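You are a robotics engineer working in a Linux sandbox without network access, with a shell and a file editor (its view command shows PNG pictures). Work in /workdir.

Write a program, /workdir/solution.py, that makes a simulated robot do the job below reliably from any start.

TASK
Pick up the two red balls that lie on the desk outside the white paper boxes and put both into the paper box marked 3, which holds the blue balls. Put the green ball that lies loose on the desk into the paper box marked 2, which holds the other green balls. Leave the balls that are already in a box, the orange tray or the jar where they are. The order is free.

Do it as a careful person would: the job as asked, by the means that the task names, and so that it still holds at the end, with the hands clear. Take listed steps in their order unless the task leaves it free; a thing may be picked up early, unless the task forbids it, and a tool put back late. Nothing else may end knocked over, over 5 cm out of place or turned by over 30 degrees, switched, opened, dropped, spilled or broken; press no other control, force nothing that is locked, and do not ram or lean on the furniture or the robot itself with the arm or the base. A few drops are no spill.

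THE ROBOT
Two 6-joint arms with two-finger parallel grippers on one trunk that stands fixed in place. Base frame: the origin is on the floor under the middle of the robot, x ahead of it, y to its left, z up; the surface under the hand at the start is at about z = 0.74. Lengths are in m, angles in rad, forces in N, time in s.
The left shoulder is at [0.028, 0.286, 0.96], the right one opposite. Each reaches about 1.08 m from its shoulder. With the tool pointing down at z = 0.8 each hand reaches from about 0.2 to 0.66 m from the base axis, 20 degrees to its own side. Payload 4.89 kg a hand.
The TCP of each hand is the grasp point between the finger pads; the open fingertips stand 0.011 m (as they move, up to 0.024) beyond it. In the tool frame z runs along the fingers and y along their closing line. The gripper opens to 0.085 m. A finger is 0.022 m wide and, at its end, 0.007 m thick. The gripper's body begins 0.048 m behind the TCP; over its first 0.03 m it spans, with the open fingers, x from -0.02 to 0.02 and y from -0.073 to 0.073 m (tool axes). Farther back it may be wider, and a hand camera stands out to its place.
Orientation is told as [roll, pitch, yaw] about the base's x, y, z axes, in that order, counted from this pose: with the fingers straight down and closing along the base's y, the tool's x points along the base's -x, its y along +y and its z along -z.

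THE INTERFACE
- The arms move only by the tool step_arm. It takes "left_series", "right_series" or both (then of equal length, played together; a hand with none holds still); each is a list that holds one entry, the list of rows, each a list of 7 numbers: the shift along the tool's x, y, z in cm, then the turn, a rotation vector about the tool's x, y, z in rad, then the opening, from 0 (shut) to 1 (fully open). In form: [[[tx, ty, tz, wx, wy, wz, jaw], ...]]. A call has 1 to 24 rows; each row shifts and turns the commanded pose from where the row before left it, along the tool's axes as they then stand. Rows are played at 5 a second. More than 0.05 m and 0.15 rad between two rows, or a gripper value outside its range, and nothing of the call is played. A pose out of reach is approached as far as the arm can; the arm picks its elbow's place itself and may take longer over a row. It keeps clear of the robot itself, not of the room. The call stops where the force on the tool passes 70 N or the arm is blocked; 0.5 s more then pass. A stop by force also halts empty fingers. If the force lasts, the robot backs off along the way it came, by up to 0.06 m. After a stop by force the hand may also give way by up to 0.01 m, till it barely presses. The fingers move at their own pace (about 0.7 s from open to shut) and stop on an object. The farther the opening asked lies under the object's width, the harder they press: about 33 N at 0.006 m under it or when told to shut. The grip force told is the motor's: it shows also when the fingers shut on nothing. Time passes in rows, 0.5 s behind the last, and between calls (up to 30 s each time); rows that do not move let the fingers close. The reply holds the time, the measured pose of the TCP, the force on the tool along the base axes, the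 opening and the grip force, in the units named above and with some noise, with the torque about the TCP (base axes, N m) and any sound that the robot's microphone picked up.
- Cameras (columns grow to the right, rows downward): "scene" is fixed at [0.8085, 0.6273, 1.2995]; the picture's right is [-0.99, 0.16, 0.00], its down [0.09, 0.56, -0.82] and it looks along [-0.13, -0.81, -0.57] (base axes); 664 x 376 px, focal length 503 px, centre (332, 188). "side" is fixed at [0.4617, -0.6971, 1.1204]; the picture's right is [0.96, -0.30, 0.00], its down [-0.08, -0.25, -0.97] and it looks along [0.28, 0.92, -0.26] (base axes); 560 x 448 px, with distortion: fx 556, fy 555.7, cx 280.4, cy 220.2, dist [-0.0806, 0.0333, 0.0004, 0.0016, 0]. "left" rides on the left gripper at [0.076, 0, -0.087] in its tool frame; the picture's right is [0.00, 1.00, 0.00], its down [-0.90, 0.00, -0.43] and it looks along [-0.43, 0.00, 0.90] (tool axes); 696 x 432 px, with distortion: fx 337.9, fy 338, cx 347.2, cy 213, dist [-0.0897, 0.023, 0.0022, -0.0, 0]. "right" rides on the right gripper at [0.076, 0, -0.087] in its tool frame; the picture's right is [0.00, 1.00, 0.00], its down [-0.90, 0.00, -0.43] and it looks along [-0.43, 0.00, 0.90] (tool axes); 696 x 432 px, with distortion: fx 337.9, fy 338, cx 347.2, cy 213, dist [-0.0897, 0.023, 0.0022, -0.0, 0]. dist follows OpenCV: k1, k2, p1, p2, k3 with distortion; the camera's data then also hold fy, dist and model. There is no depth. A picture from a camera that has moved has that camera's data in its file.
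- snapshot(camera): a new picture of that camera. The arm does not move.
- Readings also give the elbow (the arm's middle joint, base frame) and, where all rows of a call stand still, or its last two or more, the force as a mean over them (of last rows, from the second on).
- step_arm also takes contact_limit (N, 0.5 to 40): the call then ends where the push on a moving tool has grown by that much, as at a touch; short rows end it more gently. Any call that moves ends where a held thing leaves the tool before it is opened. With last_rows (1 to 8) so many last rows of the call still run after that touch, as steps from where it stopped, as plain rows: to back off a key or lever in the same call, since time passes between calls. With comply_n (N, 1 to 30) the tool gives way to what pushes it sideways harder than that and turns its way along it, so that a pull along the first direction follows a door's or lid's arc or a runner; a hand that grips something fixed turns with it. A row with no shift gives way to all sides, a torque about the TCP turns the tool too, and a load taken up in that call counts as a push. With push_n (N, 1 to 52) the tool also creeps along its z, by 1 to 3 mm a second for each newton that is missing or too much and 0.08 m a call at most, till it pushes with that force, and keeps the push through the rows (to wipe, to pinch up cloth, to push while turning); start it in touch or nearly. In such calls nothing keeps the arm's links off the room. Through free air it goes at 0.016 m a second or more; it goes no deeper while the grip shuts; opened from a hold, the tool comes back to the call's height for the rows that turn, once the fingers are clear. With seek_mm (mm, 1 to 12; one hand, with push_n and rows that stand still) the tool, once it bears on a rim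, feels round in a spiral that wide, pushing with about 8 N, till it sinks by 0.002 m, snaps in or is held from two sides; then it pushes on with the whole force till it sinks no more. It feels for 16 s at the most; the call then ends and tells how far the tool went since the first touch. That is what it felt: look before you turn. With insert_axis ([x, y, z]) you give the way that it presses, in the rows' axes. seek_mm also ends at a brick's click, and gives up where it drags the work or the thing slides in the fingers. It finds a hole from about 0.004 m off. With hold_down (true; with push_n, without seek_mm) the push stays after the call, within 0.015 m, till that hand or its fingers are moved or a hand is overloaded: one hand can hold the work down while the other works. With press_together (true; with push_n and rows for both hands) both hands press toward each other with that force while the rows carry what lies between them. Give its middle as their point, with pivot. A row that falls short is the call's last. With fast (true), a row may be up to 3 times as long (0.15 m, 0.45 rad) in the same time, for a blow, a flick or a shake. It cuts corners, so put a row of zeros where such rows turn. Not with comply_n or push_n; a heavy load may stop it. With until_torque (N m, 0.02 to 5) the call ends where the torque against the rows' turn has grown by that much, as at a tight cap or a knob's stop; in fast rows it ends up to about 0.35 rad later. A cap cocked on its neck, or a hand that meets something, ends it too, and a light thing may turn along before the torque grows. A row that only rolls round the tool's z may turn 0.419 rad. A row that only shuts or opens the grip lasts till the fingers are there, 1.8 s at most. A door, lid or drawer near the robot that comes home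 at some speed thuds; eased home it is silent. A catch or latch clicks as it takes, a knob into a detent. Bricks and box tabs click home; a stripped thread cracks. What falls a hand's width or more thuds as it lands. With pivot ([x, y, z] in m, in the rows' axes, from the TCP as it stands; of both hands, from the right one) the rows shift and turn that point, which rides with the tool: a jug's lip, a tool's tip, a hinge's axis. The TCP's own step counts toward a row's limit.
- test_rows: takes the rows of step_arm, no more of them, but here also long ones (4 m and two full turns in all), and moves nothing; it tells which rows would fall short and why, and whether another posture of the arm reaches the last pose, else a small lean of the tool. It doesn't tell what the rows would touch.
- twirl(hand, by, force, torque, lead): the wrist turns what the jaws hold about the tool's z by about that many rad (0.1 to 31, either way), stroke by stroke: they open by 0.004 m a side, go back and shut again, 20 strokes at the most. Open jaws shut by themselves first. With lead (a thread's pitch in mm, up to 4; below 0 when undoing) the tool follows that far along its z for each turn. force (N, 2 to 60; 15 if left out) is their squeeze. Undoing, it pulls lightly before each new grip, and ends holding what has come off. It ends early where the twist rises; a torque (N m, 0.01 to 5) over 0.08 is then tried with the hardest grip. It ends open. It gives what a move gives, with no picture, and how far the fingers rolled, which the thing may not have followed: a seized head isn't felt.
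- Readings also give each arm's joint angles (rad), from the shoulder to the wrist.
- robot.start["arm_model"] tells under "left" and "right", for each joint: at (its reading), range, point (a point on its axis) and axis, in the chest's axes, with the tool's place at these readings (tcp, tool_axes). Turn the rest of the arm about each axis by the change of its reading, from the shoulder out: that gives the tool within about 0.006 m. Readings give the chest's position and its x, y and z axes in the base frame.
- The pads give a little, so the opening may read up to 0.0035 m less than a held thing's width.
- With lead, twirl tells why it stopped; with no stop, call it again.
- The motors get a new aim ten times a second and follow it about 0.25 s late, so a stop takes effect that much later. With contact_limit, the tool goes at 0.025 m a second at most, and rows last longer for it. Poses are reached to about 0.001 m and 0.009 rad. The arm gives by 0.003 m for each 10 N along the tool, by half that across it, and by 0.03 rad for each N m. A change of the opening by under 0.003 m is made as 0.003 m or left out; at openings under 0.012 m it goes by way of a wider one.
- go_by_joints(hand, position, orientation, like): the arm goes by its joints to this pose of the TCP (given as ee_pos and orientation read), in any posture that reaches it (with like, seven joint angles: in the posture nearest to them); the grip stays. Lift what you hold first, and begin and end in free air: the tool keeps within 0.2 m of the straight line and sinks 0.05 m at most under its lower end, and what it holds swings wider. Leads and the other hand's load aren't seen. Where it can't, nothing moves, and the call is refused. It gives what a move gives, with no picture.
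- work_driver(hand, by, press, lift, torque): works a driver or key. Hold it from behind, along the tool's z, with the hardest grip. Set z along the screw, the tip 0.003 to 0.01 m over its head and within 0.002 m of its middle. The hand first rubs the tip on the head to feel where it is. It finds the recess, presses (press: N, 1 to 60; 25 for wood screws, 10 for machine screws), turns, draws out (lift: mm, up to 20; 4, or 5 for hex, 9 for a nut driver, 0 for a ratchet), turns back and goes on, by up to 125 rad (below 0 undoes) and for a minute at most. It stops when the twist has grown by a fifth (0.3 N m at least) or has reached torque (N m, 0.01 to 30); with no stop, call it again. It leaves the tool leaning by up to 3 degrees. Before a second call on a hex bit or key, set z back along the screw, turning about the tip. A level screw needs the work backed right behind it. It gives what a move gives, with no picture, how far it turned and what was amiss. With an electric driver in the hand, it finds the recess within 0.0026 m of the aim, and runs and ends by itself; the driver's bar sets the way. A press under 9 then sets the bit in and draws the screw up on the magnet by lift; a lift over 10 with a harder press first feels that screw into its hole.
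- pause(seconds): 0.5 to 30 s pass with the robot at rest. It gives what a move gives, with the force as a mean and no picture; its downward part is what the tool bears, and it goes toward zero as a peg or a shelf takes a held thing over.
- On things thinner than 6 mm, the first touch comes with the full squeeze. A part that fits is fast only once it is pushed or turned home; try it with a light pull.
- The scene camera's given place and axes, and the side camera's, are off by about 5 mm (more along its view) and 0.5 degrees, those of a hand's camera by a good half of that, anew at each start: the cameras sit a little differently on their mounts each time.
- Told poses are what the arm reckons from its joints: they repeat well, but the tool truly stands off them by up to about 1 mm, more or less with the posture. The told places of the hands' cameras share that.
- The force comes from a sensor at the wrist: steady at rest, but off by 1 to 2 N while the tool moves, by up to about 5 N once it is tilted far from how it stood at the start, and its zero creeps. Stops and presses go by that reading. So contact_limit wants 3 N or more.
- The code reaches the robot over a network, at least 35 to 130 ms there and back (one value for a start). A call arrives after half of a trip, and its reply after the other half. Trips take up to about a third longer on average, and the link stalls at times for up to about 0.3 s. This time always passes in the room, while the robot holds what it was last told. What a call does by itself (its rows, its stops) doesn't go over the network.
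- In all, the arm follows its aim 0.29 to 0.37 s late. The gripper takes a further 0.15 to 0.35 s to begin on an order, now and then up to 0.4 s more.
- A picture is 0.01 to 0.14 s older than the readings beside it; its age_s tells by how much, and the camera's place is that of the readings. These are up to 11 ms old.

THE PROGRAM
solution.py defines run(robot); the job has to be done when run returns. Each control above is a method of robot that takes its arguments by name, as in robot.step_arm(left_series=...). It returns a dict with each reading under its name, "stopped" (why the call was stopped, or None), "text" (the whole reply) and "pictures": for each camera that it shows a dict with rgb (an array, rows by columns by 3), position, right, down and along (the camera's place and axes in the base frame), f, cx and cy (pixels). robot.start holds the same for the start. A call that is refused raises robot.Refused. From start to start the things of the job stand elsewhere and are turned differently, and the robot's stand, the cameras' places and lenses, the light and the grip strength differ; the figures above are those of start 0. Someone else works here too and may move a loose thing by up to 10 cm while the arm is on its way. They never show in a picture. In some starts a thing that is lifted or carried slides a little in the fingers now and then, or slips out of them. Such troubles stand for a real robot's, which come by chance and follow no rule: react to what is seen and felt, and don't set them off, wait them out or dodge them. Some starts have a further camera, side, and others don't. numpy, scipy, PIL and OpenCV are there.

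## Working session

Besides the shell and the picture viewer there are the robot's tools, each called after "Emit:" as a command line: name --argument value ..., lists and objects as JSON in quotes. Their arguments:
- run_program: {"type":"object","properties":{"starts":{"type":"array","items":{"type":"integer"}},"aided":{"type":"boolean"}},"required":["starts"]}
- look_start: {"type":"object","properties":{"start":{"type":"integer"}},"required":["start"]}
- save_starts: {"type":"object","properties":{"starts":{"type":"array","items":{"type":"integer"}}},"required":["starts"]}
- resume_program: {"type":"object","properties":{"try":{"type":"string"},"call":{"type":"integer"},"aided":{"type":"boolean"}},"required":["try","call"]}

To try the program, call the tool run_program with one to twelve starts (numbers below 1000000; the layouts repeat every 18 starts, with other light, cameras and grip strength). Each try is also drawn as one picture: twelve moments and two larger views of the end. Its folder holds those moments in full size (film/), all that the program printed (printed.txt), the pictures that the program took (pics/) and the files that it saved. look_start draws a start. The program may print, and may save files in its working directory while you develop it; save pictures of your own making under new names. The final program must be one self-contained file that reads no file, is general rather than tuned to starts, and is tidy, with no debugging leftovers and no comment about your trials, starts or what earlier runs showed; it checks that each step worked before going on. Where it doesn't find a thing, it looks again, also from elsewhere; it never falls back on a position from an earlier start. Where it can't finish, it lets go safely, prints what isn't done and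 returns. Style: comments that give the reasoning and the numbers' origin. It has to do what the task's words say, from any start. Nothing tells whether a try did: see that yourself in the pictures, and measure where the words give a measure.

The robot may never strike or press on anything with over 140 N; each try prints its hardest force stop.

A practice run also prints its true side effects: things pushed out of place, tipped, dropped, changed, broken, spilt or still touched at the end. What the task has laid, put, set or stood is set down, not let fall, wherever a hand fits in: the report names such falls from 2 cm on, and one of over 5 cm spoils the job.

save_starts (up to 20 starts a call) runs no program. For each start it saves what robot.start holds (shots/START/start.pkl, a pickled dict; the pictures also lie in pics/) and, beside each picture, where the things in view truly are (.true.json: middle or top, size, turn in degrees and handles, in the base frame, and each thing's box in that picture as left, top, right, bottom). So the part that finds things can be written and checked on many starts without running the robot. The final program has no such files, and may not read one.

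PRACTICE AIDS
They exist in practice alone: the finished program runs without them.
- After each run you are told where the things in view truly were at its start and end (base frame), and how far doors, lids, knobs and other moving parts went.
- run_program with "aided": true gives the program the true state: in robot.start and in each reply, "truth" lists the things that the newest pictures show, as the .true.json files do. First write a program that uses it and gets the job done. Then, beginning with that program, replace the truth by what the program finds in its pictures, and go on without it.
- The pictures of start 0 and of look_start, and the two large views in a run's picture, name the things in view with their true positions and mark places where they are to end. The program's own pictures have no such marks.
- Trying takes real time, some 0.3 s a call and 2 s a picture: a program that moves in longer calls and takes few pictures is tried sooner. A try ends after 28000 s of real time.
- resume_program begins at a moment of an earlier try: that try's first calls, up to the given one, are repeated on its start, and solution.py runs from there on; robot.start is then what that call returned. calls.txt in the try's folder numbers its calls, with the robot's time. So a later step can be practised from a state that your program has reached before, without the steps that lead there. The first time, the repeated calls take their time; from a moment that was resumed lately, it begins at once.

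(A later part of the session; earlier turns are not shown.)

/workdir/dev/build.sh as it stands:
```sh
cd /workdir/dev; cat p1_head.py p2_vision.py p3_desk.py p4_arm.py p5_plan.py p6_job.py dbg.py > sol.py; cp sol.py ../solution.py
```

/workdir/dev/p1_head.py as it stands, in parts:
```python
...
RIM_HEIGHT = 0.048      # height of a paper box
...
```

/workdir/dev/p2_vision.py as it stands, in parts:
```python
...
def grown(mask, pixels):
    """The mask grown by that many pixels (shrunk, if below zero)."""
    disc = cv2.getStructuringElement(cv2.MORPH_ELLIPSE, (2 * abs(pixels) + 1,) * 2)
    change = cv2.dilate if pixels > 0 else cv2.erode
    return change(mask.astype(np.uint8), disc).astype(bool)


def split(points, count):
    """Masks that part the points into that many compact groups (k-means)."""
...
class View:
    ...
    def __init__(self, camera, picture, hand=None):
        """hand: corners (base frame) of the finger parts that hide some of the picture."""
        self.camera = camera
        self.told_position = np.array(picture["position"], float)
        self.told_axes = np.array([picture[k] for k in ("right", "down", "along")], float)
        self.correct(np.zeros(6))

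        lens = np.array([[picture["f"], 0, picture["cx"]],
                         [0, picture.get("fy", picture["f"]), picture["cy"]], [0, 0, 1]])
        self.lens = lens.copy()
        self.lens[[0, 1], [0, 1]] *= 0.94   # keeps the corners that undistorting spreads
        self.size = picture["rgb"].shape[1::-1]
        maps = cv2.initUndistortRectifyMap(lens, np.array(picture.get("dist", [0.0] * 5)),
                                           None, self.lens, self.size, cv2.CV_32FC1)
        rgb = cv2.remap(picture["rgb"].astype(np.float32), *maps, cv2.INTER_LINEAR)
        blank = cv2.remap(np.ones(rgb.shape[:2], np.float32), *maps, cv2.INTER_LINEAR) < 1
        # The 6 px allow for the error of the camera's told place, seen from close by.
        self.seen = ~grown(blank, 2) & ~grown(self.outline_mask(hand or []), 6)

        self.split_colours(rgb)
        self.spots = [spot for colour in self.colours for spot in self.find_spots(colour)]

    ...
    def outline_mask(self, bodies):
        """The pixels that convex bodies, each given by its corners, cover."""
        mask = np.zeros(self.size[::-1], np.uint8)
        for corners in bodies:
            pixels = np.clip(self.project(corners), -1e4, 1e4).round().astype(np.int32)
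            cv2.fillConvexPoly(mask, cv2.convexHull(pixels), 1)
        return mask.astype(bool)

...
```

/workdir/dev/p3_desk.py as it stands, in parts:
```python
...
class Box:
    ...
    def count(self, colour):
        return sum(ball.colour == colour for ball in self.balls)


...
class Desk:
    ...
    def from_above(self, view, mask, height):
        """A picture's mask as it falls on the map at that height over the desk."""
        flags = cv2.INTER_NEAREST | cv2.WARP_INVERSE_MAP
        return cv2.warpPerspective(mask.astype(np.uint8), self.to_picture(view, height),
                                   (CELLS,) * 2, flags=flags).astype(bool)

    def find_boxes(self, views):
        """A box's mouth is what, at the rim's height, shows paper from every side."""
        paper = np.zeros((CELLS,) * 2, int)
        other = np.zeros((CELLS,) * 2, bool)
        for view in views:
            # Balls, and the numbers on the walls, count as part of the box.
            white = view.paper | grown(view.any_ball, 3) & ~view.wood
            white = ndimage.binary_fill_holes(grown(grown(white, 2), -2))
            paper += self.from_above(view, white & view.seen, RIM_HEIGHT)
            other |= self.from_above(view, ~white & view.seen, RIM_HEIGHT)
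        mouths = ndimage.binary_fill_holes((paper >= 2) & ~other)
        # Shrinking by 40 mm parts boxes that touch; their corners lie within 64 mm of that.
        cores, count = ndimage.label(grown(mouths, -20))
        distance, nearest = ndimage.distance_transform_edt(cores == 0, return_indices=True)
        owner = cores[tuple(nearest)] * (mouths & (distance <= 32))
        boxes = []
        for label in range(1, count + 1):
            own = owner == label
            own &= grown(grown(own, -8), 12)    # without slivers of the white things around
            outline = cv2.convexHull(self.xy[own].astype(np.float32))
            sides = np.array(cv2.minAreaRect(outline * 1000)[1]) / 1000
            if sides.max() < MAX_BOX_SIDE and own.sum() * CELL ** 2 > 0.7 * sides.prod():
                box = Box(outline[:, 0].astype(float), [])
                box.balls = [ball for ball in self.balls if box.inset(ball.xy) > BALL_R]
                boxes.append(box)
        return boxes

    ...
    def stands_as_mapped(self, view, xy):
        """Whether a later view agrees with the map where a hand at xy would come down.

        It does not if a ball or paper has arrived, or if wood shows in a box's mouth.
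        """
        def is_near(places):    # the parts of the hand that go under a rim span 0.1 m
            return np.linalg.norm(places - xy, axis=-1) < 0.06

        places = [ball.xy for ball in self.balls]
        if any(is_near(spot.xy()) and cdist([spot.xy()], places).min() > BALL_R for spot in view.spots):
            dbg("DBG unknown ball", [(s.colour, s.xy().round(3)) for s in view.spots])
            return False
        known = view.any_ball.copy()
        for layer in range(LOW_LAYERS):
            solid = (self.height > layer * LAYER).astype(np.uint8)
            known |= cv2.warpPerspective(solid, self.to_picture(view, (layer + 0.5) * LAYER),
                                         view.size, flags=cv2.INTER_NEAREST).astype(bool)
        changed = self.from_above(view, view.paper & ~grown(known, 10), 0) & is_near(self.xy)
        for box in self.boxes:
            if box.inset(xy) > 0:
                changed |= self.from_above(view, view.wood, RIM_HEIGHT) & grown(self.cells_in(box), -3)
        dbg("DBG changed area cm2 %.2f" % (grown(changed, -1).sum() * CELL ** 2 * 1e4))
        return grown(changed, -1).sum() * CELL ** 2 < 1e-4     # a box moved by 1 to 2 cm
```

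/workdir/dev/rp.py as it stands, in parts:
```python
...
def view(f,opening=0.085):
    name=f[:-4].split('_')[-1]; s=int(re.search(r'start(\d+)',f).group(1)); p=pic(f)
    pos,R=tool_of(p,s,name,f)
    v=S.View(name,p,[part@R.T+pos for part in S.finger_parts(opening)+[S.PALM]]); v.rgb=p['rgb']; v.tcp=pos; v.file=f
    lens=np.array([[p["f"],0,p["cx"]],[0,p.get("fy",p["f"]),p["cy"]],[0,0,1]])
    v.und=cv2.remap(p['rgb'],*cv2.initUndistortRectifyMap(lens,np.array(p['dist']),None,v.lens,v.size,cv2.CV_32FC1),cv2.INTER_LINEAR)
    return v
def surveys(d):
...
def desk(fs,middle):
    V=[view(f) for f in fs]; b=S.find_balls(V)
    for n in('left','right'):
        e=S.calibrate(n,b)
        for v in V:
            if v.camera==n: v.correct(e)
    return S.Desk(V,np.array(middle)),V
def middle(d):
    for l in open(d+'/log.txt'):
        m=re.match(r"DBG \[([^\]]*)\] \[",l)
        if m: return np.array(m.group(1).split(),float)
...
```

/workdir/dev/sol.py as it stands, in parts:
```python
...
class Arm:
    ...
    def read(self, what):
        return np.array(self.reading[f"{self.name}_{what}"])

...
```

View /workdir/dev/a.png

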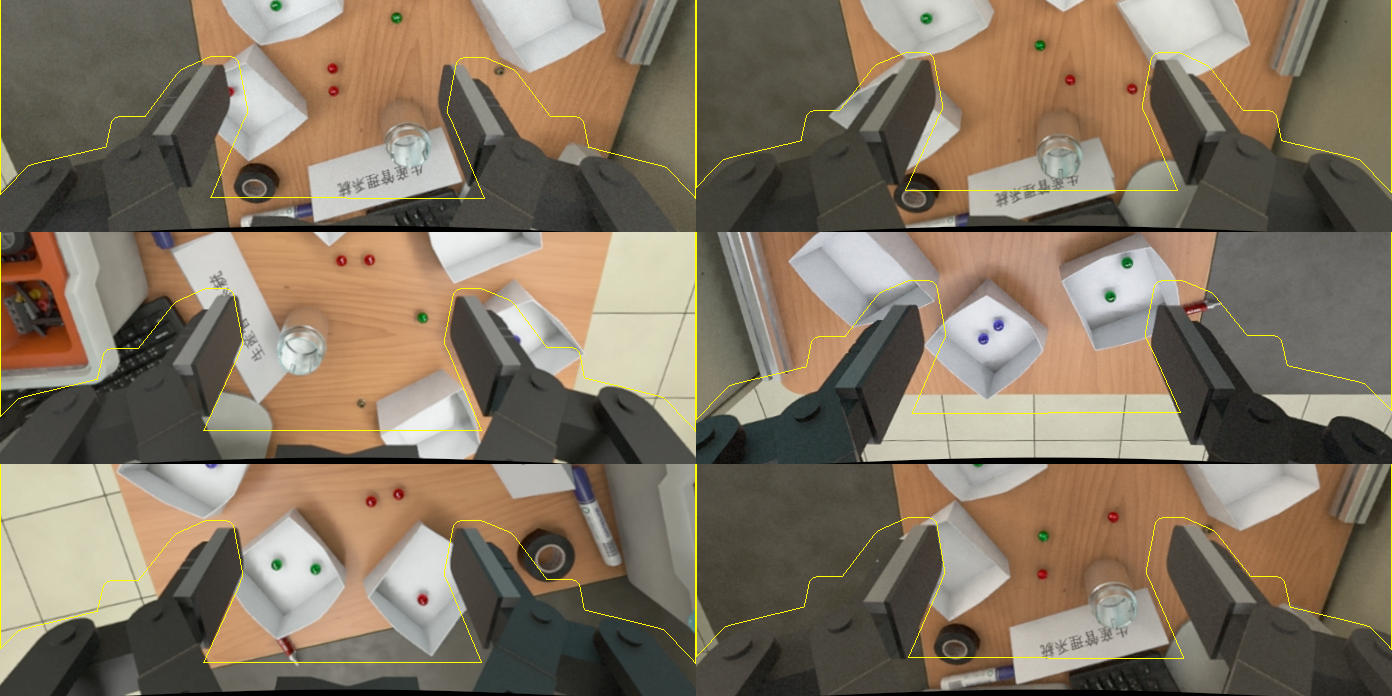

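```bash
cd /workdir/dev
python3 - <<'E'
def sub(f,a,b):
    s=open(f).read(); assert s.count(a)==1,(f,a,s.count(a)); open(f,'w').write(s.replace(a,b))
sub('p2_vision.py','''        # The 6 px allow for the error of the camera's told place, seen from close by.
        self.seen = ~grown(blank, 2) & ~grown(self.outline_mask(hand or []), 6)
''','''        # The camera's told place is 3 mm off, which shifts the near fingers by up to 20 px.
        # Wood and balls tell themselves from the hand; grey counts only where it is sure.
        self.seen = ~grown(blank, 2) & ~grown(self.outline_mask(hand or []), 6)
        self.sure = grown(self.seen, -14)
''')
sub('p3_desk.py',"other |= self.from_above(view, ~white & view.seen, RIM_HEIGHT)","other |= self.from_above(view, ~white & (view.sure | view.wood), RIM_HEIGHT)")
sub('p3_desk.py',"        changed = self.from_above(view, view.paper & ~grown(known, 10), 0) & is_near(self.xy)\n","        arrived = view.paper & view.sure & ~grown(known, 10)\n        changed = self.from_above(view, arrived, 0) & is_near(self.xy)\n")
E
sh build.sh
cat > t10.py <<'E'
from rp import *
import sys
from multiprocessing import Pool
S.dbg=lambda *a:None
def one(a):
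    d,k=a
    sv=surveys(d)
    if k>=len(sv): return ''
    D,V=desk(sv[k],middle(d))
    out=[]
    for b in sorted(D.boxes,key=lambda b:b.rim[:,0].mean()):
        out.append(''.join(x.colour[0] for x in b.balls)+':%.0f'%(1e4*cv2.contourArea(b.rim.astype(np.float32))))
    return ' '.join([d.split('/')[-1],str(k),*out,'loose',''.join(b.colour[0] for b in D.balls if b.loose)])
J=[(d,k) for d in sorted(glob.glob('/workdir/runs/00[67]*')) for k in (0,)]+[(d,k) for d in sorted(glob.glob('/workdir/runs/009*')) for k in (1,)]
print('\n'.join(Pool(2).map(one,J)))
E
python3 t10.py
```

```text
006_start1 0 r:127 gg:122 bb:124 :126 loose rgr
006_start10 0 r:128 gg:125 bb:128 :130 loose rrg
006_start11 0 r:126 gg:124 bb:128 :123 loose rgr
006_start15 0 r:124 gg:123 bb:125 :122 loose rrg
006_start7 0 r:121 gg:124 bb:128 :122 loose grr
006_start9 0 r:127 gg:125 bb:128 :129 loose rrg
007_start38 0 r:130 gg:124 bb:128 :128 loose rrg
007_start39 0 r:128 gg:123 bb:124 :123 loose rrg
007_start40 0 r:128 gg:124 :38 bb:127 :128 loose grr
007_start41 0 r:122 gg:124 bb:126 :123 loose grr
007_start42 0 r:128 gg:125 bb:127 :124 loose rgr
007_start44 0 r:133 gg:125 bb:128 :126 loose rrg
007_start48 0 r:129 gg:124 bb:129 :130 loose rrg
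007_start49 0 r:128 gg:124 bb:127 :126 loose rgr
007_start50 0 r:126 gg:123 bb:127 :123 loose rgr
007_start52 0 r:129 gg:124 :43 bb:128 :132 loose rrg
009_start10 1 r:128 gg:124 bb:127 :126 loose rrg
009_start14 1 r:120 gg:125 bb:126 :122 loose rrg
009_start2 1 r:134 gg:125 bb:128 :130 loose rrg
009_start5 1 r:122 gg:123 bb:127 :122 loose grr
```

```bash
cd /workdir/dev; ls; cat build.sh; wc -l p*.py; cat p1_head.py p2_vision.py
```

```text
a.png
b.png
build.sh
buildf.sh
c1.py
c2.py
c3.py
c4.py
c5.py
chk.py
dbg.py
faults.py
lg.sh
lib.py
m_left0.png
m_left1.png
m_right0.png
m_right1.png
m_scene0.png
m_scene1.png
mo.py
mont.py
p1_head.py
p2_dbg.py
p2_vision.py
p3_desk.py
p4_arm.py
p5_plan.py
p6_job.py
probe_head.py
rp.py
sol.py
sol_old.py
t1.py
t10.py
t11.py
t12.py
t2.py
t3.py
t4.py
t5.py
t6.py
t7.py
t8.py
t9.py
v1
cd /workdir/dev; cat p1_head.py p2_vision.py p3_desk.py p4_arm.py p5_plan.py p6_job.py dbg.py > sol.py; cp sol.py ../solution.py
  102 p1_head.py
  134 p2_dbg.py
  144 p2_vision.py
  227 p3_desk.py
  166 p4_arm.py
  149 p5_plan.py
  217 p6_job.py
   28 probe_head.py
 1167 total
"""Put the loose red balls into box 3 and the loose green ball into box 2.

The job is a loop of one step: survey the desk with both hand cameras, choose a ball,
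an arm and hand poses that keep clear of the things around, and move that ball. Any
surprise (a thing was moved, the grip is empty, an early touch) ends the step, and the
next survey shows how things stand. The last survey is the check that the job is done.

Lengths are in m, angles in rad, forces in N, positions in the base frame.
"""
from contextlib import contextmanager
from dataclasses import dataclass

import cv2
import numpy as np
from scipy import ndimage
from scipy.optimize import least_squares
from scipy.spatial.distance import cdist
from scipy.spatial.transform import Rotation

# Colour of the loose balls: how many there are, and the colour of the balls that tell
# their box from the others (box 3 holds the blue balls, box 2 the green ones).
JOB = {"red": (2, "blue"), "green": (1, "green")}

DESK_Z = 0.74           # as told; the fingertips feel for the last millimetres
BALL_R = 0.0075         # the balls are 15 mm marbles
RIM_HEIGHT = 0.048      # height of a paper box
MAX_BOX_SIDE = 0.15     # the rims are uneven, and 0.10 to 0.13 a side
WALL_FLARE = 0.009      # a wall's foot stands up to this far inside its bulging rim
CLUTTER_HEIGHT = 0.07   # the tallest small thing, the aluminium cup, measures 0.068

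FULL_OPENING = 0.085
GRASP_OPENING = 0.027   # 6 mm a side round a ball; the aim is good to about 2 mm
RELEASE_OPENING = 0.022  # frees the ball; wider, the knuckles would near the box's walls
HOVER_HEIGHT = CLUTTER_HEIGHT + 0.015   # fingertips over the desk when moving sideways


# ---------------------------------------------------------------------------------------
# The hand's shape
# ---------------------------------------------------------------------------------------

def tool_axes(yaw, tilt):
    """Tool axes (columns) for a hand turned by yaw and leaning about its closing line.

    The closing line stays level, so that both fingertips reach equally far down a ball.
    A positive tilt raises the camera's side. Takes numbers or arrays.
    """
    angles = np.stack(np.broadcast_arrays(yaw, tilt), axis=-1)
    return Rotation.from_euler("ZY", angles).as_matrix() @ np.diag([-1.0, 1.0, -1.0])


def fingertip(opening):
    """How far the fingertips stand beyond the TCP: 0.011 open, 0.024 shut.

    The fingers swing on links of 0.0575 that stand upright at an opening of 0.011.
    """
    return np.sqrt(0.0575 ** 2 - (opening / 2 - 0.0055) ** 2) - 0.033


def finger_parts(opening):
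    """Both fingers as blocks of 8 corners in the tool frame, measured in side views."""
    tip, gap = fingertip(opening), opening / 2
    knee, knee_z = 0.064 + 0.06 * opening, -0.061 - 0.31 * opening  # the linkage's widest point
    # Cross sections: z, half width in x, inner y, outer y.
    finger = [(tip, 0.011, gap, gap + 0.0075),
              (tip - 0.007, 0.011, gap, gap + 0.014),
              (tip - 0.038, 0.011, gap, gap + 0.014),
              (tip - 0.047, 0.0135, gap, gap + 0.030),
              (knee_z, 0.0135, 0.02, knee),
              (-0.1, 0.0135, 0.02, 0.05)]
    inner_link = [(tip - 0.038, 0.0195, gap + 0.001, gap + 0.014), (-0.08, 0.0195, 0.005, 0.03)]
    pairs = [*zip(finger, finger[1:]), inner_link]
    return [np.array([(x, side * y, z) for z, half, inner, outer in pair
                      for x in (-half, half) for y in (inner, outer)])
            for side in (-1, 1) for pair in pairs]


def block(xs, ys, zs):
    return np.array([(x, y, z) for z in zs for x in xs for y in ys])


PALM = block((-0.02, 0.02), (-0.04, 0.04), (-0.048, -0.078))              # as told
BODY_PARTS = [block((-0.038, 0.038), (-0.038, 0.038), (-0.1, -0.17)),     # wrist
              block((0.06, 0.10), (-0.016, 0.016), (-0.08, -0.118)),      # camera
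              block((-0.057, -0.035), (-0.018, 0.018), (-0.08, -0.12))]   # block opposite


def hand_points(opening):
    """Points on the hand's surface: 5 mm apart on the fingertips, wider farther up."""
    points = []
    for part in finger_parts(opening) + BODY_PARTS:
        corners = part.reshape(2, 2, 2, 3)
        spacing = 0.005 if part[:, 2].max() > -0.02 else 0.012
        for axis in range(3):
            first, last = np.take(corners, 0, axis), np.take(corners, -1, axis)
            count = int(np.linalg.norm(last - first, axis=-1).max() / spacing) + 2
            corners = np.linspace(first, last, count, axis=axis)
        on_surface = np.ones(corners.shape[:3], bool)
        on_surface[1:-1, 1:-1, 1:-1] = False
        points.append(corners[on_surface])
    return np.vstack(points)


# ---------------------------------------------------------------------------------------
# Pictures
# ---------------------------------------------------------------------------------------

def grown(mask, pixels):
    """The mask grown by that many pixels (shrunk, if below zero)."""
    disc = cv2.getStructuringElement(cv2.MORPH_ELLIPSE, (2 * abs(pixels) + 1,) * 2)
    change = cv2.dilate if pixels > 0 else cv2.erode
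    return change(mask.astype(np.uint8), disc).astype(bool)


def split(points, count):
    """Masks that part the points into that many compact groups (k-means)."""
    centres = points.mean(axis=0, keepdims=True)
    for _ in range(count):      # seeds: each as far as can be from those before it
        centres = np.vstack([centres, points[cdist(points, centres).min(axis=1).argmax()]])
    centres = centres[1:]
    for _ in range(10):
        groups = cdist(centres, points).argmin(axis=0) == np.arange(count)[:, None]
        centres = groups @ points / np.maximum(groups.sum(axis=1, keepdims=True), 1)
    return groups


@dataclass
class Spot:
    """A whole ball as one picture shows it."""
    view: "View"
    colour: str
    pixel: np.ndarray
    on_paper: bool

    def xy(self):
        return self.view.on_level(self.pixel, DESK_Z + BALL_R)[:2]


class View:
    """One picture, freed of distortion and split by colour, with its camera's pose."""

    def __init__(self, camera, picture, hand=None):
        """hand: corners (base frame) of the finger parts that hide some of the picture."""
        self.camera = camera
        self.told_position = np.array(picture["position"], float)
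        self.told_axes = np.array([picture[k] for k in ("right", "down", "along")], float)
        self.correct(np.zeros(6))

        lens = np.array([[picture["f"], 0, picture["cx"]],
                         [0, picture.get("fy", picture["f"]), picture["cy"]], [0, 0, 1]])
        self.lens = lens.copy()
        self.lens[[0, 1], [0, 1]] *= 0.94   # keeps the corners that undistorting spreads
        self.size = picture["rgb"].shape[1::-1]
        maps = cv2.initUndistortRectifyMap(lens, np.array(picture.get("dist", [0.0] * 5)),
                                           None, self.lens, self.size, cv2.CV_32FC1)
        rgb = cv2.remap(picture["rgb"].astype(np.float32), *maps, cv2.INTER_LINEAR)
        blank = cv2.remap(np.ones(rgb.shape[:2], np.float32), *maps, cv2.INTER_LINEAR) < 1
        # The camera's told place is 3 mm off, which shifts the near fingers by up to 20 px.
        # Wood and balls tell themselves from the hand; grey counts only where it is sure.
        self.seen = ~grown(blank, 2) & ~grown(self.outline_mask(hand or []), 6)
        self.sure = grown(self.seen, -14)

        self.split_colours(rgb)
        self.spots = [spot for colour in self.colours for spot in self.find_spots(colour)]

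    def correct(self, error):
        """Apply the camera's mounting error: a shift and a turn in its own axes."""
        self.position = self.told_position + error[:3] @ self.told_axes
        self.axes = Rotation.from_rotvec(error[3:]).as_matrix() @ self.told_axes

    def project(self, points):
        image = (np.asarray(points) - self.position) @ (self.lens @ self.axes).T
        return image[..., :2] / np.maximum(image[..., 2:], 1e-3)

    def on_level(self, pixels, z):
        """Where the pixels' rays meet the level z."""
        pixels = np.asarray(pixels, float)
        rays = np.concatenate([pixels, np.ones_like(pixels[..., :1])], axis=-1)
        rays = rays @ np.linalg.inv(self.lens).T @ self.axes
        return self.position + rays * (z - self.position[2]) / np.minimum(rays[..., 2:], -1e-3)

    def outline_mask(self, bodies):
        """The pixels that convex bodies, each given by its corners, cover."""
        mask = np.zeros(self.size[::-1], np.uint8)
        for corners in bodies:
            pixels = np.clip(self.project(corners), -1e4, 1e4).round().astype(np.int32)
            cv2.fillConvexPoly(mask, cv2.convexHull(pixels), 1)
        return mask.astype(bool)

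    def shows(self, mask, point):
        column, row = self.project(point).round().astype(int)
        return 0 <= column < self.size[0] and 0 <= row < self.size[1] and mask[row, column]

    def split_colours(self, rgb):
        """Masks from log ratios of the channels, which shade and exposure hardly change.

        Typical (warm, yellow): paper (0, 0), wood (0.4, 0.35), a red ball (1.4, 0.1), a
        green one (-1, 1), a blue one (0.1, -0.8). The bounds lie at the blurred edge
        between a ball and its ground. The 10 grey levels calm the noise of dark pixels.
        """
        red, green, blue = cv2.split(cv2.GaussianBlur(rgb, (0, 0), 0.7) + 10)
        warm, yellow = np.log(red / green), np.log(green / blue)
        colours = {"red": (warm - yellow > 0.35) & (warm > 0.3) & (red - green > 25),
                   "green": (yellow - warm > 0.35) & (warm < 0.05) & (yellow > 0.12),
                   "blue": (yellow < -0.27) & (warm > -0.15) & (warm < 0.35)}
        # Closing and filling gives a ball back its white highlights.
        self.colours = {name: ndimage.binary_fill_holes(grown(grown(mask, 1), -1)) & self.seen
                        for name, mask in colours.items()}
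        self.any_ball = np.any(list(self.colours.values()), axis=0)

        # The colour cast is taken out by judging against this picture's own wood. Walls
        # that catch the wood's glow have under 0.65 of its tint.
        woody = self.seen & (warm > 0.22) & (warm < 0.75) & (yellow > 0.1) & (red > 45)
        woody &= np.abs(warm - yellow) < 0.3
        tint = warm + yellow
        wood_tint = np.median(tint[woody]) if woody.any() else 0.75
        wood_red = np.median(red[woody]) if woody.any() else 170
        self.wood = grown(grown(woody & (tint > 0.65 * wood_tint), -1), 1)
        self.paper = self.seen & (tint < 0.5 * wood_tint) & (green > 0.45 * wood_red)

    def find_spots(self, colour):
        """The blobs of this colour that are whole balls on the desk, alone or touching."""
        blobs, _ = ndimage.label(self.colours[colour])
        for label in range(1, blobs.max() + 1):
            blob = blobs == label
            pixels = np.argwhere(blob)[:, ::-1].astype(float)
            middle = pixels.mean(axis=0)
            depth = (self.on_level(middle, DESK_Z + BALL_R) - self.position) @ self.axes[2]
            radius = self.lens[0, 0] * BALL_R / depth
            # Measure in ball radii; off the picture's middle a ball is drawn out radially.
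            slant = (middle - self.lens[:2, 2]) / self.lens[0, 0]
            to_radii = np.linalg.cholesky(np.linalg.inv(np.eye(2) + np.outer(slant, slant))) / radius
            area = len(pixels) * np.linalg.det(to_radii) / np.pi
            count = round(area / 0.95)      # blur leaves a ball 0.75 to 1.15 of its area
            if radius < 3 or not 1 <= count <= 4 or not 0.68 < area / count < 1.3:
                continue
            if not self.seen[grown(blob, 1)].all():
                continue
            # Pieces of the red pen, and balls half hidden by a wall, are not round.
            groups = split(pixels @ to_radii, count)
            spreads = [np.linalg.eigvalsh(np.cov((pixels[g] @ to_radii).T)) for g in groups]
            if all(short / long > 0.72 for short, long in spreads):
                ring = grown(blob, round(radius)) & ~grown(blob, 2) & self.seen
                for group in groups:
                    yield Spot(self, colour, pixels[group].mean(axis=0), self.paper[ring].mean() > 0.5)
```

```bash
cd /workdir/dev; cat p3_desk.py
```

```text
# ---------------------------------------------------------------------------------------
# What lies on the desk
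# ---------------------------------------------------------------------------------------

CELL, CELLS = 0.002, 360    # the map: 0.72 m square, all of the desk that the arms reach
LAYER, LAYERS = 0.004, 45   # up to 0.18 m: as high as the hand's wide parts come at work
LOW_LAYERS = round(CLUTTER_HEIGHT / LAYER)


@dataclass(eq=False)
class Ball:
    colour: str
    xy: np.ndarray
    spots: list
    loose: bool = True      # it lies in no box


@dataclass(eq=False)
class Box:
    rim: np.ndarray     # corners of the rim's convex outline, x and y
    balls: list

    def inset(self, xy):
        """How far a point lies inside the rim (below zero: outside)."""
        return cv2.pointPolygonTest(self.rim.astype(np.float32), tuple(map(float, xy)), True)

    def count(self, colour):
        return sum(ball.colour == colour for ball in self.balls)


def signed_distance(solid):
    """For each cell of the map, the distance to the solid cells (below zero: inside)."""
    outside, inside = (cv2.distanceTransform(mask.astype(np.uint8), cv2.DIST_L2, cv2.DIST_MASK_PRECISE)
                       for mask in (~solid, solid))
    return np.clip(np.where(solid, 0.5 - inside, outside - 0.5) * CELL, -1, 1)


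def find_balls(views):
    """Balls that two or more views, given in their order in time, show at one place."""
    level, balls = DESK_Z + BALL_R, []
    for view in views:
        places = [spot.xy() for spot in view.spots]
        # Nearest pairs first. Cameras that are not yet calibrated disagree by up to 12 mm.
        pairs = sorted((np.linalg.norm(ball.xy - xy), i, k)
                       for i, xy in enumerate(places) for k, ball in enumerate(balls)
                       if ball.colour == view.spots[i].colour)
        new = set(range(len(places)))
        for distance, i, k in pairs:
            if distance < 0.012 and i in new and balls[k].spots[-1].view is not view:
                new.remove(i)
                balls[k].spots.append(view.spots[i])
                balls[k].xy = balls[k].xy + (places[i] - balls[k].xy) / len(balls[k].spots)
        # Bare wood where a ball was seen before: it has been moved since.
        bare = grown(view.wood, -4)
        balls = [ball for ball in balls if ball.spots[-1].view is view
                 or not view.shows(bare, [*ball.xy, level])]
        balls += [Ball(view.spots[i].colour, places[i], [view.spots[i]]) for i in sorted(new)]
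    return [ball for ball in balls if len(ball.spots) >= 2]


def newcomers(balls, earlier_places):
    """The balls that are left once each earlier place has claimed the one nearest to it."""
    for xy in earlier_places:
        balls = sorted(balls, key=lambda ball: np.linalg.norm(ball.xy - xy))[1:]
    return balls


def calibrate(camera, balls):
    """A hand camera's mounting error, from balls that it has seen from several poses.

    The error turns with the hand and a ball does not, so views at different yaws tell
    them apart. Only this camera's views count: each arm reckons its own place up to 2 mm
    off, which does no harm as long as the hand that looks is the hand that grasps.
    """
    tolerance = np.array([0.003] * 3 + [0.005] * 3)     # as told: 3 mm, 0.3 degrees
    sightings = [[spot for spot in ball.spots if spot.view.camera == camera] for ball in balls]
    sightings = [spots for spots in sightings if len(spots) >= 2]
    views = {spot.view for spots in sightings for spot in spots}

    def misfit(error):
        for view in views:
            view.correct(error * tolerance)
        misses = [error]
        for spots in sightings:
            places = np.array([spot.xy() for spot in spots])
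            misses.append((places - places.mean(axis=0)).ravel() / 0.0005)   # about 0.5 px
        return np.concatenate(misses)

    return least_squares(misfit, np.zeros(6), loss="soft_l1").x * tolerance


class Desk:
    """The balls, the boxes and the height of everything else, from a set of views."""

    def __init__(self, views, middle):
        self.origin = np.asarray(middle) - CELL * CELLS / 2
        self.xy = self.origin + CELL * np.indices((CELLS,) * 2).transpose(1, 2, 0)
        self.balls = [ball for ball in find_balls(views)
                      if np.abs(ball.xy - middle).max() < CELL * CELLS / 2]
        self.boxes = self.find_boxes(views)
        # Paper all round it from every side puts a ball in a box, found or not.
        for ball in self.balls:
            ball.loose = not (all(spot.on_paper for spot in ball.spots)
                              or any(ball in box.balls for box in self.boxes))
        self.unseen = ~self.carve(views)
        # Small things count as solid from their top down. That also covers the cup,
        # whose polished wall mirrors the wood and passes for free air.
        tops = np.arange(1, LOW_LAYERS + 1)[:, None, None] * LAYER
        self.height = (tops * self.unseen[:LOW_LAYERS]).max(axis=0)

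    def to_picture(self, view, height):
        """The homography from the map, held at that height over the desk, to a picture."""
        corner = np.array([*self.origin, DESK_Z + height]) - view.position
        return view.lens @ view.axes @ np.column_stack([[0, CELL, 0], [CELL, 0, 0], corner])

    def from_above(self, view, mask, height):
        """A picture's mask as it falls on the map at that height over the desk."""
        flags = cv2.INTER_NEAREST | cv2.WARP_INVERSE_MAP
        return cv2.warpPerspective(mask.astype(np.uint8), self.to_picture(view, height),
                                   (CELLS,) * 2, flags=flags).astype(bool)

    def find_boxes(self, views):
        """A box's mouth is what, at the rim's height, shows paper from every side."""
        paper = np.zeros((CELLS,) * 2, int)
        other = np.zeros((CELLS,) * 2, bool)
        for view in views:
            # Balls, and the numbers on the walls, count as part of the box.
            white = view.paper | grown(view.any_ball, 3) & ~view.wood
            white = ndimage.binary_fill_holes(grown(grown(white, 2), -2))
            paper += self.from_above(view, white & view.seen, RIM_HEIGHT)
            other |= self.from_above(view, ~white & (view.sure | view.wood), RIM_HEIGHT)
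        mouths = ndimage.binary_fill_holes((paper >= 2) & ~other)
        # Shrinking by 40 mm parts boxes that touch; their corners lie within 64 mm of that.
        cores, count = ndimage.label(grown(mouths, -20))
        distance, nearest = ndimage.distance_transform_edt(cores == 0, return_indices=True)
        owner = cores[tuple(nearest)] * (mouths & (distance <= 32))
        boxes = []
        for label in range(1, count + 1):
            own = owner == label
            own &= grown(grown(own, -8), 12)    # without slivers of the white things around
            outline = cv2.convexHull(self.xy[own].astype(np.float32))
            sides = np.array(cv2.minAreaRect(outline * 1000)[1]) / 1000
            if sides.max() < MAX_BOX_SIDE and own.sum() * CELL ** 2 > 0.7 * sides.prod():
                box = Box(outline[:, 0].astype(float), [])
                box.balls = [ball for ball in self.balls if box.inset(ball.xy) > BALL_R]
                boxes.append(box)
        return boxes

    def box_of(self, colour):
        """The box that holds most of the boxed balls of that colour, or None."""
        boxed = sum(ball.colour == colour and not ball.loose for ball in self.balls)
        return next((box for box in self.boxes if box.count(colour) > boxed / 2), None)

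    def cells_in(self, box):
        mask = np.zeros((CELLS,) * 2, np.uint8)
        corners = ((box.rim - self.origin) / CELL).round().astype(np.int32)
        return cv2.fillConvexPoly(mask, corners[:, ::-1].copy(), 1).astype(bool)

    def carve(self, views):
        """The cells, layer by layer, that are seen to hold nothing but air or a ball.

        A ray that ends on bare wood has crossed free air, and so has a ray that enters a
        box's mouth, down to the rim.
        """
        free = np.zeros((LAYERS, CELLS, CELLS), bool)
        for view in views:
            bare = view.wood.copy()
            for ball in self.balls:
                if ball.loose:
                    bare |= self.ball_mask(view, ball) & grown(view.colours[ball.colour], 4)
            mouths = [np.c_[box.rim, np.full(len(box.rim), DESK_Z + RIM_HEIGHT)]
                      for box in self.boxes]
            open_above = bare | grown(view.outline_mask(mouths), 3) & view.seen
            for layer in range(LAYERS):
                height = (layer + 0.5) * LAYER
                free[layer] |= self.from_above(view, bare if height < RIM_HEIGHT else open_above, height)
        return free

    def ball_mask(self, view, ball):
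        reach = (-1.5 * BALL_R, 1.5 * BALL_R)
        return view.outline_mask([block(reach, reach, (0, 2 * BALL_R)) + [*ball.xy, DESK_Z]])

    def obstacles(self, target):
        """Heights of all that the hand must miss; target is the ball that it is to take."""
        height = self.height.copy()
        for box in self.boxes:
            inside = self.cells_in(box)
            wall = RIM_HEIGHT * (1 - (signed_distance(~inside) - CELL) / WALL_FLARE)
            height[inside] = np.clip(wall, 0, RIM_HEIGHT)[inside]
        for ball in self.balls:
            if ball is not target:
                covered = np.linalg.norm(self.xy - ball.xy, axis=-1) < BALL_R + CELL / 2
                height[covered] = np.maximum(height[covered], 2 * BALL_R)
        return height

    def sample(self, field, points):
        """Values of a field of layers at points; beyond the map its edge goes on."""
        cells = np.clip((points[..., :2] - self.origin) / CELL + 0.5, 0, CELLS - 1).astype(int)
        layer = np.clip((points[..., 2] - DESK_Z) / LAYER, 0, len(field) - 1).astype(int)
        return field[layer, cells[..., 0], cells[..., 1]]

    def stands_as_mapped(self, view, xy):
        """Whether a later view agrees with the map where a hand at xy would come down.

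        It does not if a ball or paper has arrived, or if wood shows in a box's mouth.
        """
        def is_near(places):    # the parts of the hand that go under a rim span 0.1 m
            return np.linalg.norm(places - xy, axis=-1) < 0.06

        places = [ball.xy for ball in self.balls]
        if any(is_near(spot.xy()) and cdist([spot.xy()], places).min() > BALL_R for spot in view.spots):
            dbg("DBG unknown ball", [(s.colour, s.xy().round(3)) for s in view.spots])
            return False
        known = view.any_ball.copy()
        for layer in range(LOW_LAYERS):
            solid = (self.height > layer * LAYER).astype(np.uint8)
            known |= cv2.warpPerspective(solid, self.to_picture(view, (layer + 0.5) * LAYER),
                                         view.size, flags=cv2.INTER_NEAREST).astype(bool)
        arrived = view.paper & view.sure & ~grown(known, 10)
        changed = self.from_above(view, arrived, 0) & is_near(self.xy)
        for box in self.boxes:
            if box.inset(xy) > 0:
                changed |= self.from_above(view, view.wood, RIM_HEIGHT) & grown(self.cells_in(box), -3)
        dbg("DBG changed area cm2 %.2f" % (grown(changed, -1).sum() * CELL ** 2 * 1e4))
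        return grown(changed, -1).sum() * CELL ** 2 < 1e-4     # a box moved by 1 to 2 cm
```

```bash
cd /workdir/dev; cat p4_arm.py p5_plan.py
```

```text
# ---------------------------------------------------------------------------------------
# An arm
# ---------------------------------------------------------------------------------------

class Surprise(Exception):
    """A step did not go as planned; the desk has to be looked at again."""


@dataclass
class Pose:
    position: np.ndarray    # of the TCP
    yaw: float              # not wrapped: it also tells which way the wrist is wound
    tilt: float

    def shifted(self, shift):
        return Pose(self.position + shift, self.yaw, self.tilt)

    def hovering(self):
        """This pose drawn back along the fingers till their tips clear the clutter."""
        along = tool_axes(self.yaw, self.tilt)[:, 2]
        tips = self.position + along * fingertip(2 * BALL_R)
        return self.shifted(along * (DESK_Z + HOVER_HEIGHT - tips[2]) / along[2])


class Arm:
    """One arm: what it reaches, and its moves."""

    MAX_ROLL = 2.9          # the wrist's last joint ends at 3.05
    ROW_SHIFT, ROW_TURN = 0.04, 0.135   # a row may have 0.05 m and 0.15 rad
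    STILL = [0] * 6

    def __init__(self, robot, name):
        self.robot, self.name, self.reading = robot, name, robot.start
        self.side = 1 if name == "left" else -1

        # The arm works in an upright plane through its foot; the wrist is set off sideways.
        model = robot.start["arm_model"][name]
        point, pitch_axis = np.array(model["point"]), np.array(model["axis"][1])
        chest_axes = np.array(robot.start["chest axes"])
        self.foot = np.array(robot.start["chest position"]) + point[0] @ chest_axes
        in_plane = point - np.outer(point @ pitch_axis, pitch_axis)
        upper, fore = np.linalg.norm(np.diff(in_plane[[1, 3, 4]], axis=0), axis=1)
        self.max_stretch = upper + fore - 0.006     # the model's told accuracy
        self.offset = (point[5] - point[0]) @ pitch_axis
        self.wrist_link = abs((point[6] - point[5]) @ model["axis"][5])
        self.hand_length = abs((model["tcp"] - point[5]) @ model["axis"][6])
        self.opening = FULL_OPENING     # as last asked for
        self.camera_error = np.zeros(6)

    def posture(self, position, axes):
        """For tool poses: the distance from shoulder to wrist, and the arm's heading."""
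        along = axes[..., 2]
        centre = position - self.hand_length * along - self.foot
        heading = (np.arctan2(centre[..., 1], centre[..., 0])
                   - np.arcsin(self.offset / np.hypot(centre[..., 0], centre[..., 1])))
        across = np.stack([-np.sin(heading), np.cos(heading), np.zeros_like(heading)], axis=-1)
        outward = np.cross(along, across)
        outward /= np.linalg.norm(outward, axis=-1, keepdims=True)
        wrist = centre - self.wrist_link * outward - self.offset * across
        return np.linalg.norm(wrist, axis=-1), heading

    def within_reach(self, pose):
        """The pose, drawn in towards the arm's foot and unwound as far as is needed."""
        position, yaw = np.array(pose.position, float), pose.yaw
        while True:
            stretch, heading = self.posture(position, tool_axes(yaw, pose.tilt))
            yaw = np.clip(yaw, heading - self.MAX_ROLL, heading + self.MAX_ROLL)
            if stretch <= self.max_stretch + 0.002:
                return Pose(position, float(yaw), pose.tilt)
            position[:2] -= 0.002 * np.array([np.cos(heading), np.sin(heading)])

    def read(self, what):
        return np.array(self.reading[f"{self.name}_{what}"])

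    def axes(self):
        return Rotation.from_euler("xyz", self.read("orientation")).as_matrix() @ tool_axes(0, 0)

    def pose(self):
        """The measured pose; the wrist's last joint tells which way the yaw is wound."""
        _, tilt, yaw = self.read("orientation")
        joints = self.read("joint angles")
        about = self.side * (joints[-1] - joints[0])
        return Pose(self.read("ee_pos"), yaw + 2 * np.pi * round((about - yaw) / (2 * np.pi)), tilt)

    def holds_ball(self):
        """Fingers told to shut stand open by a ball's width, less the pads' 3.5 mm."""
        return 2 * BALL_R - 0.005 < self.read("opening") < 2 * BALL_R + 0.003

    def play(self, rows, **options):
        """Play rows with the opening last asked for; give the reason if they were stopped."""
        rows = [[*map(float, row), self.opening / FULL_OPENING] for row in rows]
        for first in range(0, len(rows), 24):
            series = {f"{self.name}_series": [rows[first:first + 24]]}
            try:
                self.reading = self.robot.step_arm(**series, **options)
            except self.robot.Refused as refusal:
                raise Surprise(f"a move was refused: {refusal}") from refusal
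            if self.reading["stopped"]:
                return self.reading["stopped"]
        return None

    def rows_through(self, goals, row_shift):
        """Rows along straight lines through the goals, from where the tool is."""
        start, position, axes, rows = self.pose(), self.read("ee_pos"), self.axes(), []
        for goal in goals:
            turn = np.hypot(goal.yaw - start.yaw, goal.tilt - start.tilt)
            count = int(max(np.linalg.norm(goal.position - start.position) / row_shift,
                            turn / self.ROW_TURN)) + 1
            for share in np.arange(1, count + 1) / count:
                step = self.within_reach(Pose(
                    start.position + share * (goal.position - start.position),
                    start.yaw + share * (goal.yaw - start.yaw),
                    start.tilt + share * (goal.tilt - start.tilt)))
                step_axes = tool_axes(step.yaw, step.tilt)
                rows.append([*(100 * (step.position - position) @ axes),
                             *Rotation.from_matrix(axes.T @ step_axes).as_rotvec()])
                position, axes = step.position, step_axes
            start = goal
        return rows

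    def move(self, *goals, opening=None, row_shift=ROW_SHIFT, **options):
        """Move through free air. The last, still row lets the arm settle for a picture."""
        self.opening = self.opening if opening is None else opening
        goals = [self.within_reach(goal) for goal in goals]
        stopped = self.play(self.rows_through(goals, row_shift) + [self.STILL], **options)
        miss = np.linalg.norm(self.read("ee_pos") - goals[-1].position)
        if stopped or miss > 0.008:
            raise Surprise(f"the {self.name} hand did not get there: {stopped or 'out of reach'}")

    def set_opening(self, opening):
        self.opening = opening
        self.play([self.STILL] * 3)

    def touch_down(self, goal):
        """Go down along the fingers to a pose that just clears the surface.

        The last 11 mm are felt for: a ball that has slid may stand out of the pads by over
        its radius. At 5 mm/s the stop's delay of 0.25 s adds only about 4 N. Then the hand
        rises till it bears on nothing.
        """
        self.move(goal.shifted([0, 0, 0.011]), row_shift=0.005, contact_limit=5)
        dbg("DBG above", self.read("ee_pos") - goal.position, self.read("wrist_force"))
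        rows = self.rows_through([goal.shifted([0, 0, z]) for z in (0.01, -0.008)], 0.001)
        stopped = self.play(rows, contact_limit=3)
        if not stopped:
            raise Surprise("the hand felt no surface where it should be")
        dbg("DBG touch", self.read("ee_pos") - goal.position, self.read("wrist_force"), self.reading["stopped"][:90])
        self.move(self.pose().shifted([0, 0, 0.0012]))

    def back_out(self):
        """Draw back along the fingers, slowly, if their tips are down among the things."""
        hover = self.pose().hovering()
        if hover.position[2] > self.read("ee_pos")[2] + 0.003:
            self.move(hover, row_shift=0.012)

    def view(self, picture=None):
        """What the hand's camera sees now, with the fingers masked out."""
        picture = picture or self.robot.snapshot(camera=self.name)["pictures"][self.name]
        parts = finger_parts(float(self.read("opening"))) + [PALM]
        if self.holds_ball():
            parts.append(block((-0.014, 0.014), (-BALL_R, BALL_R), (0.005, 0.03)))
        view = View(self.name, picture, [part @ self.axes().T + self.read("ee_pos") for part in parts])
        view.correct(self.camera_error)
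        return view


# ---------------------------------------------------------------------------------------
# Choosing hand poses
# ---------------------------------------------------------------------------------------

AMPLE_ROOM = 0.012      # more room round the hand than this is no better
SAFE_ROOM = 0.002       # the map's error; with less, more views are worth having
LEAST_ROOM = -0.006     # the map errs on the solid side, and a paper box gives way
RELAY_COST = 0.012      # by way of the desk only if a direct plan is very poor
ROLLS = np.arange(-23, 24) * 0.12   # the wrist's range, with slack


def list_grips():
    """Ways to hold a ball: the tilts, the ball's places in the tool frame, the costs.

    The pads' lower corner is 1 mm over the surface. With a lean the ball sits towards
    that corner, where the pads reach farthest down it. Next to a wall it may sit 5 mm to
    either side of that. Its middle stays 4 mm within the pads' edges. Plainest first.
    """
    grips = []
    for shift in (0, -0.005, 0.005):
        for tilt in sorted(np.arange(-9, 10) * 0.06, key=abs):      # up to 31 degrees
            sin, cos = np.sin(tilt), np.cos(tilt)
            across = shift - 0.012 * sin
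            depth = (BALL_R - 0.001 - 0.011 * abs(sin) - across * sin) / cos
            if min(depth, 0.011 - abs(across)) >= 0.004:
                grips.append((tilt, (across, 0, fingertip(2 * BALL_R) - depth),
                              0.012 * abs(tilt) + 0.8 * abs(shift)))
    return map(np.array, zip(*grips))


GRIP_TILTS, GRIP_PLACES, GRIP_COSTS = list_grips()


@dataclass
class Option:
    """A hand pose with its room and its merit, which is counted in m of room."""
    pose: Pose
    room: float
    merit: float


@dataclass
class Plan:
    planner: "Planner"
    arm: Arm
    pick: Pose
    drop: Pose
    room: float
    merit: float

    def rank(self):
        return self.room > SAFE_ROOM, self.merit


class Planner:
    """Plans the moving of one ball, rating hand poses by the room that they leave."""

    def __init__(self, desk, ball, arms, failed):
        """failed: poses that have led to a surprise; others are preferred to them."""
        self.desk, self.ball, self.arms, self.failed = desk, ball, arms, failed
        height = desk.obstacles(ball)
        above = round(AMPLE_ROOM / LAYER) + 1
        beside = np.array([signed_distance(height > layer * LAYER)
                           for layer in range(LOW_LAYERS + above)])
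        self.room = beside.copy()
        for up in range(1, above + 1):
            over = np.hypot(np.maximum(beside[:-up], 0), (up - 0.5) * LAYER)
            self.room[up:] = np.minimum(self.room[up:], over)
        # Over the clutter, air that no view has crossed may hold the monitor.
        self.doubt = np.array([np.maximum(-signed_distance(unseen), 0) * (layer >= LOW_LAYERS)
                               for layer, unseen in enumerate(desk.unseen)])

    def options(self, arm, places, opening):
        """For each turn of the wrist, the best pose that has the ball at one of the places."""
        if len(places) == 0:
            return []
        shape = hand_points(opening)
        middles = np.c_[places, np.full(len(places), DESK_Z + BALL_R)]
        _, heading = arm.posture(middles.mean(axis=0), tool_axes(0, 0))
        options = []
        for yaw in heading + ROLLS:
            axes = tool_axes(yaw, GRIP_TILTS)
            positions = middles[:, None] - np.einsum("gij,gj->gi", axes, GRIP_PLACES)
            stretch, _ = arm.posture(positions, axes)
            usable = stretch < arm.max_stretch
            if opening == RELEASE_OPENING:  # setting down: the least lean that reaches
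                usable &= np.cumsum(usable, axis=1) == 1
            place, grip = np.nonzero(usable)
            if len(place) == 0:
                continue
            positions, stretch = positions[place, grip], stretch[place, grip]
            points = positions[:, None] + (shape @ axes.transpose(0, 2, 1))[grip]
            room = np.minimum(self.desk.sample(self.room, points).min(axis=1), AMPLE_ROOM)
            merit = (room - GRIP_COSTS[grip]
                     - 2 * np.maximum(0.005 - room, 0)      # the last 5 mm count threefold
                     - 0.1 * np.maximum(stretch - arm.max_stretch + 0.015, 0)
                     - 0.5 * self.desk.sample(self.doubt, points).mean(axis=1))
            for pose in self.failed:
                if abs(pose.yaw - yaw) < 0.5:
                    merit -= 0.01 * (np.linalg.norm(positions - pose.position, axis=1) < 0.015)
            best = merit.argmax()
            pose = Pose(positions[best], yaw, GRIP_TILTS[grip[best]])
            options.append(Option(pose, room[best], merit[best]))
        return options

    def places_in(self, box):
        """Places on a 4 mm grid, clear of the walls and of the balls that lie there."""
        inside = signed_distance(~self.desk.cells_in(box)) > 0.022
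        places = self.desk.xy[::2, ::2][inside[::2, ::2]]
        for ball in box.balls:
            places = places[np.linalg.norm(places - ball.xy, axis=1) > 2 * BALL_R + 0.006]
        return places

    def places_on_desk(self):
        """Bare places, on a 12 mm grid, where either hand can take the ball up again."""
        bare = (self.room[0] > 0.03) & (self.desk.height == 0)
        places = self.desk.xy[::6, ::6][bare[::6, ::6]]
        for pose in self.failed:
            places = places[np.linalg.norm(places - pose.position[:2], axis=1) > 0.05]
        points = np.c_[places, np.full(len(places), DESK_Z)]
        stretch = np.max([arm.posture(points, tool_axes(0, 0))[0] for arm in self.arms], axis=0)
        way = np.linalg.norm(places - self.ball.xy, axis=1)
        return places[np.argsort(stretch + 0.5 * way)[:6]]

    def plans(self, box):
        """The best way for each hand to bring the ball into the box, or to the other hand.

        The far side of the desk is in one hand's reach and the box may be in the other's.
        """
        into_box = {arm: self.options(arm, self.places_in(box), RELEASE_OPENING) for arm in self.arms}
        for arm, other in zip(self.arms, self.arms[::-1]):
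            picks = self.options(arm, self.ball.xy[None], GRASP_OPENING)
            drops = list(into_box[arm])
            if into_box[other]:
                onward = max(into_box[other], key=lambda option: option.merit)
                drops += [Option(aside.pose, min(aside.room, onward.room),
                                 aside.merit - AMPLE_ROOM + onward.merit - RELAY_COST)
                          for aside in self.options(arm, self.places_on_desk(), RELEASE_OPENING)]
            if picks and drops:
                yield max((Plan(self, arm, pick.pose, drop.pose, min(pick.room, drop.room),
                                pick.merit + drop.merit - turn_cost(pick.pose, drop.pose))
                           for pick in picks for drop in drops), key=Plan.rank)


def turn_cost(pose, other):
    """Of two poses with about the same room, the one with less of a turn is better."""
    return 0.0015 * abs(pose.yaw - other.yaw)
```

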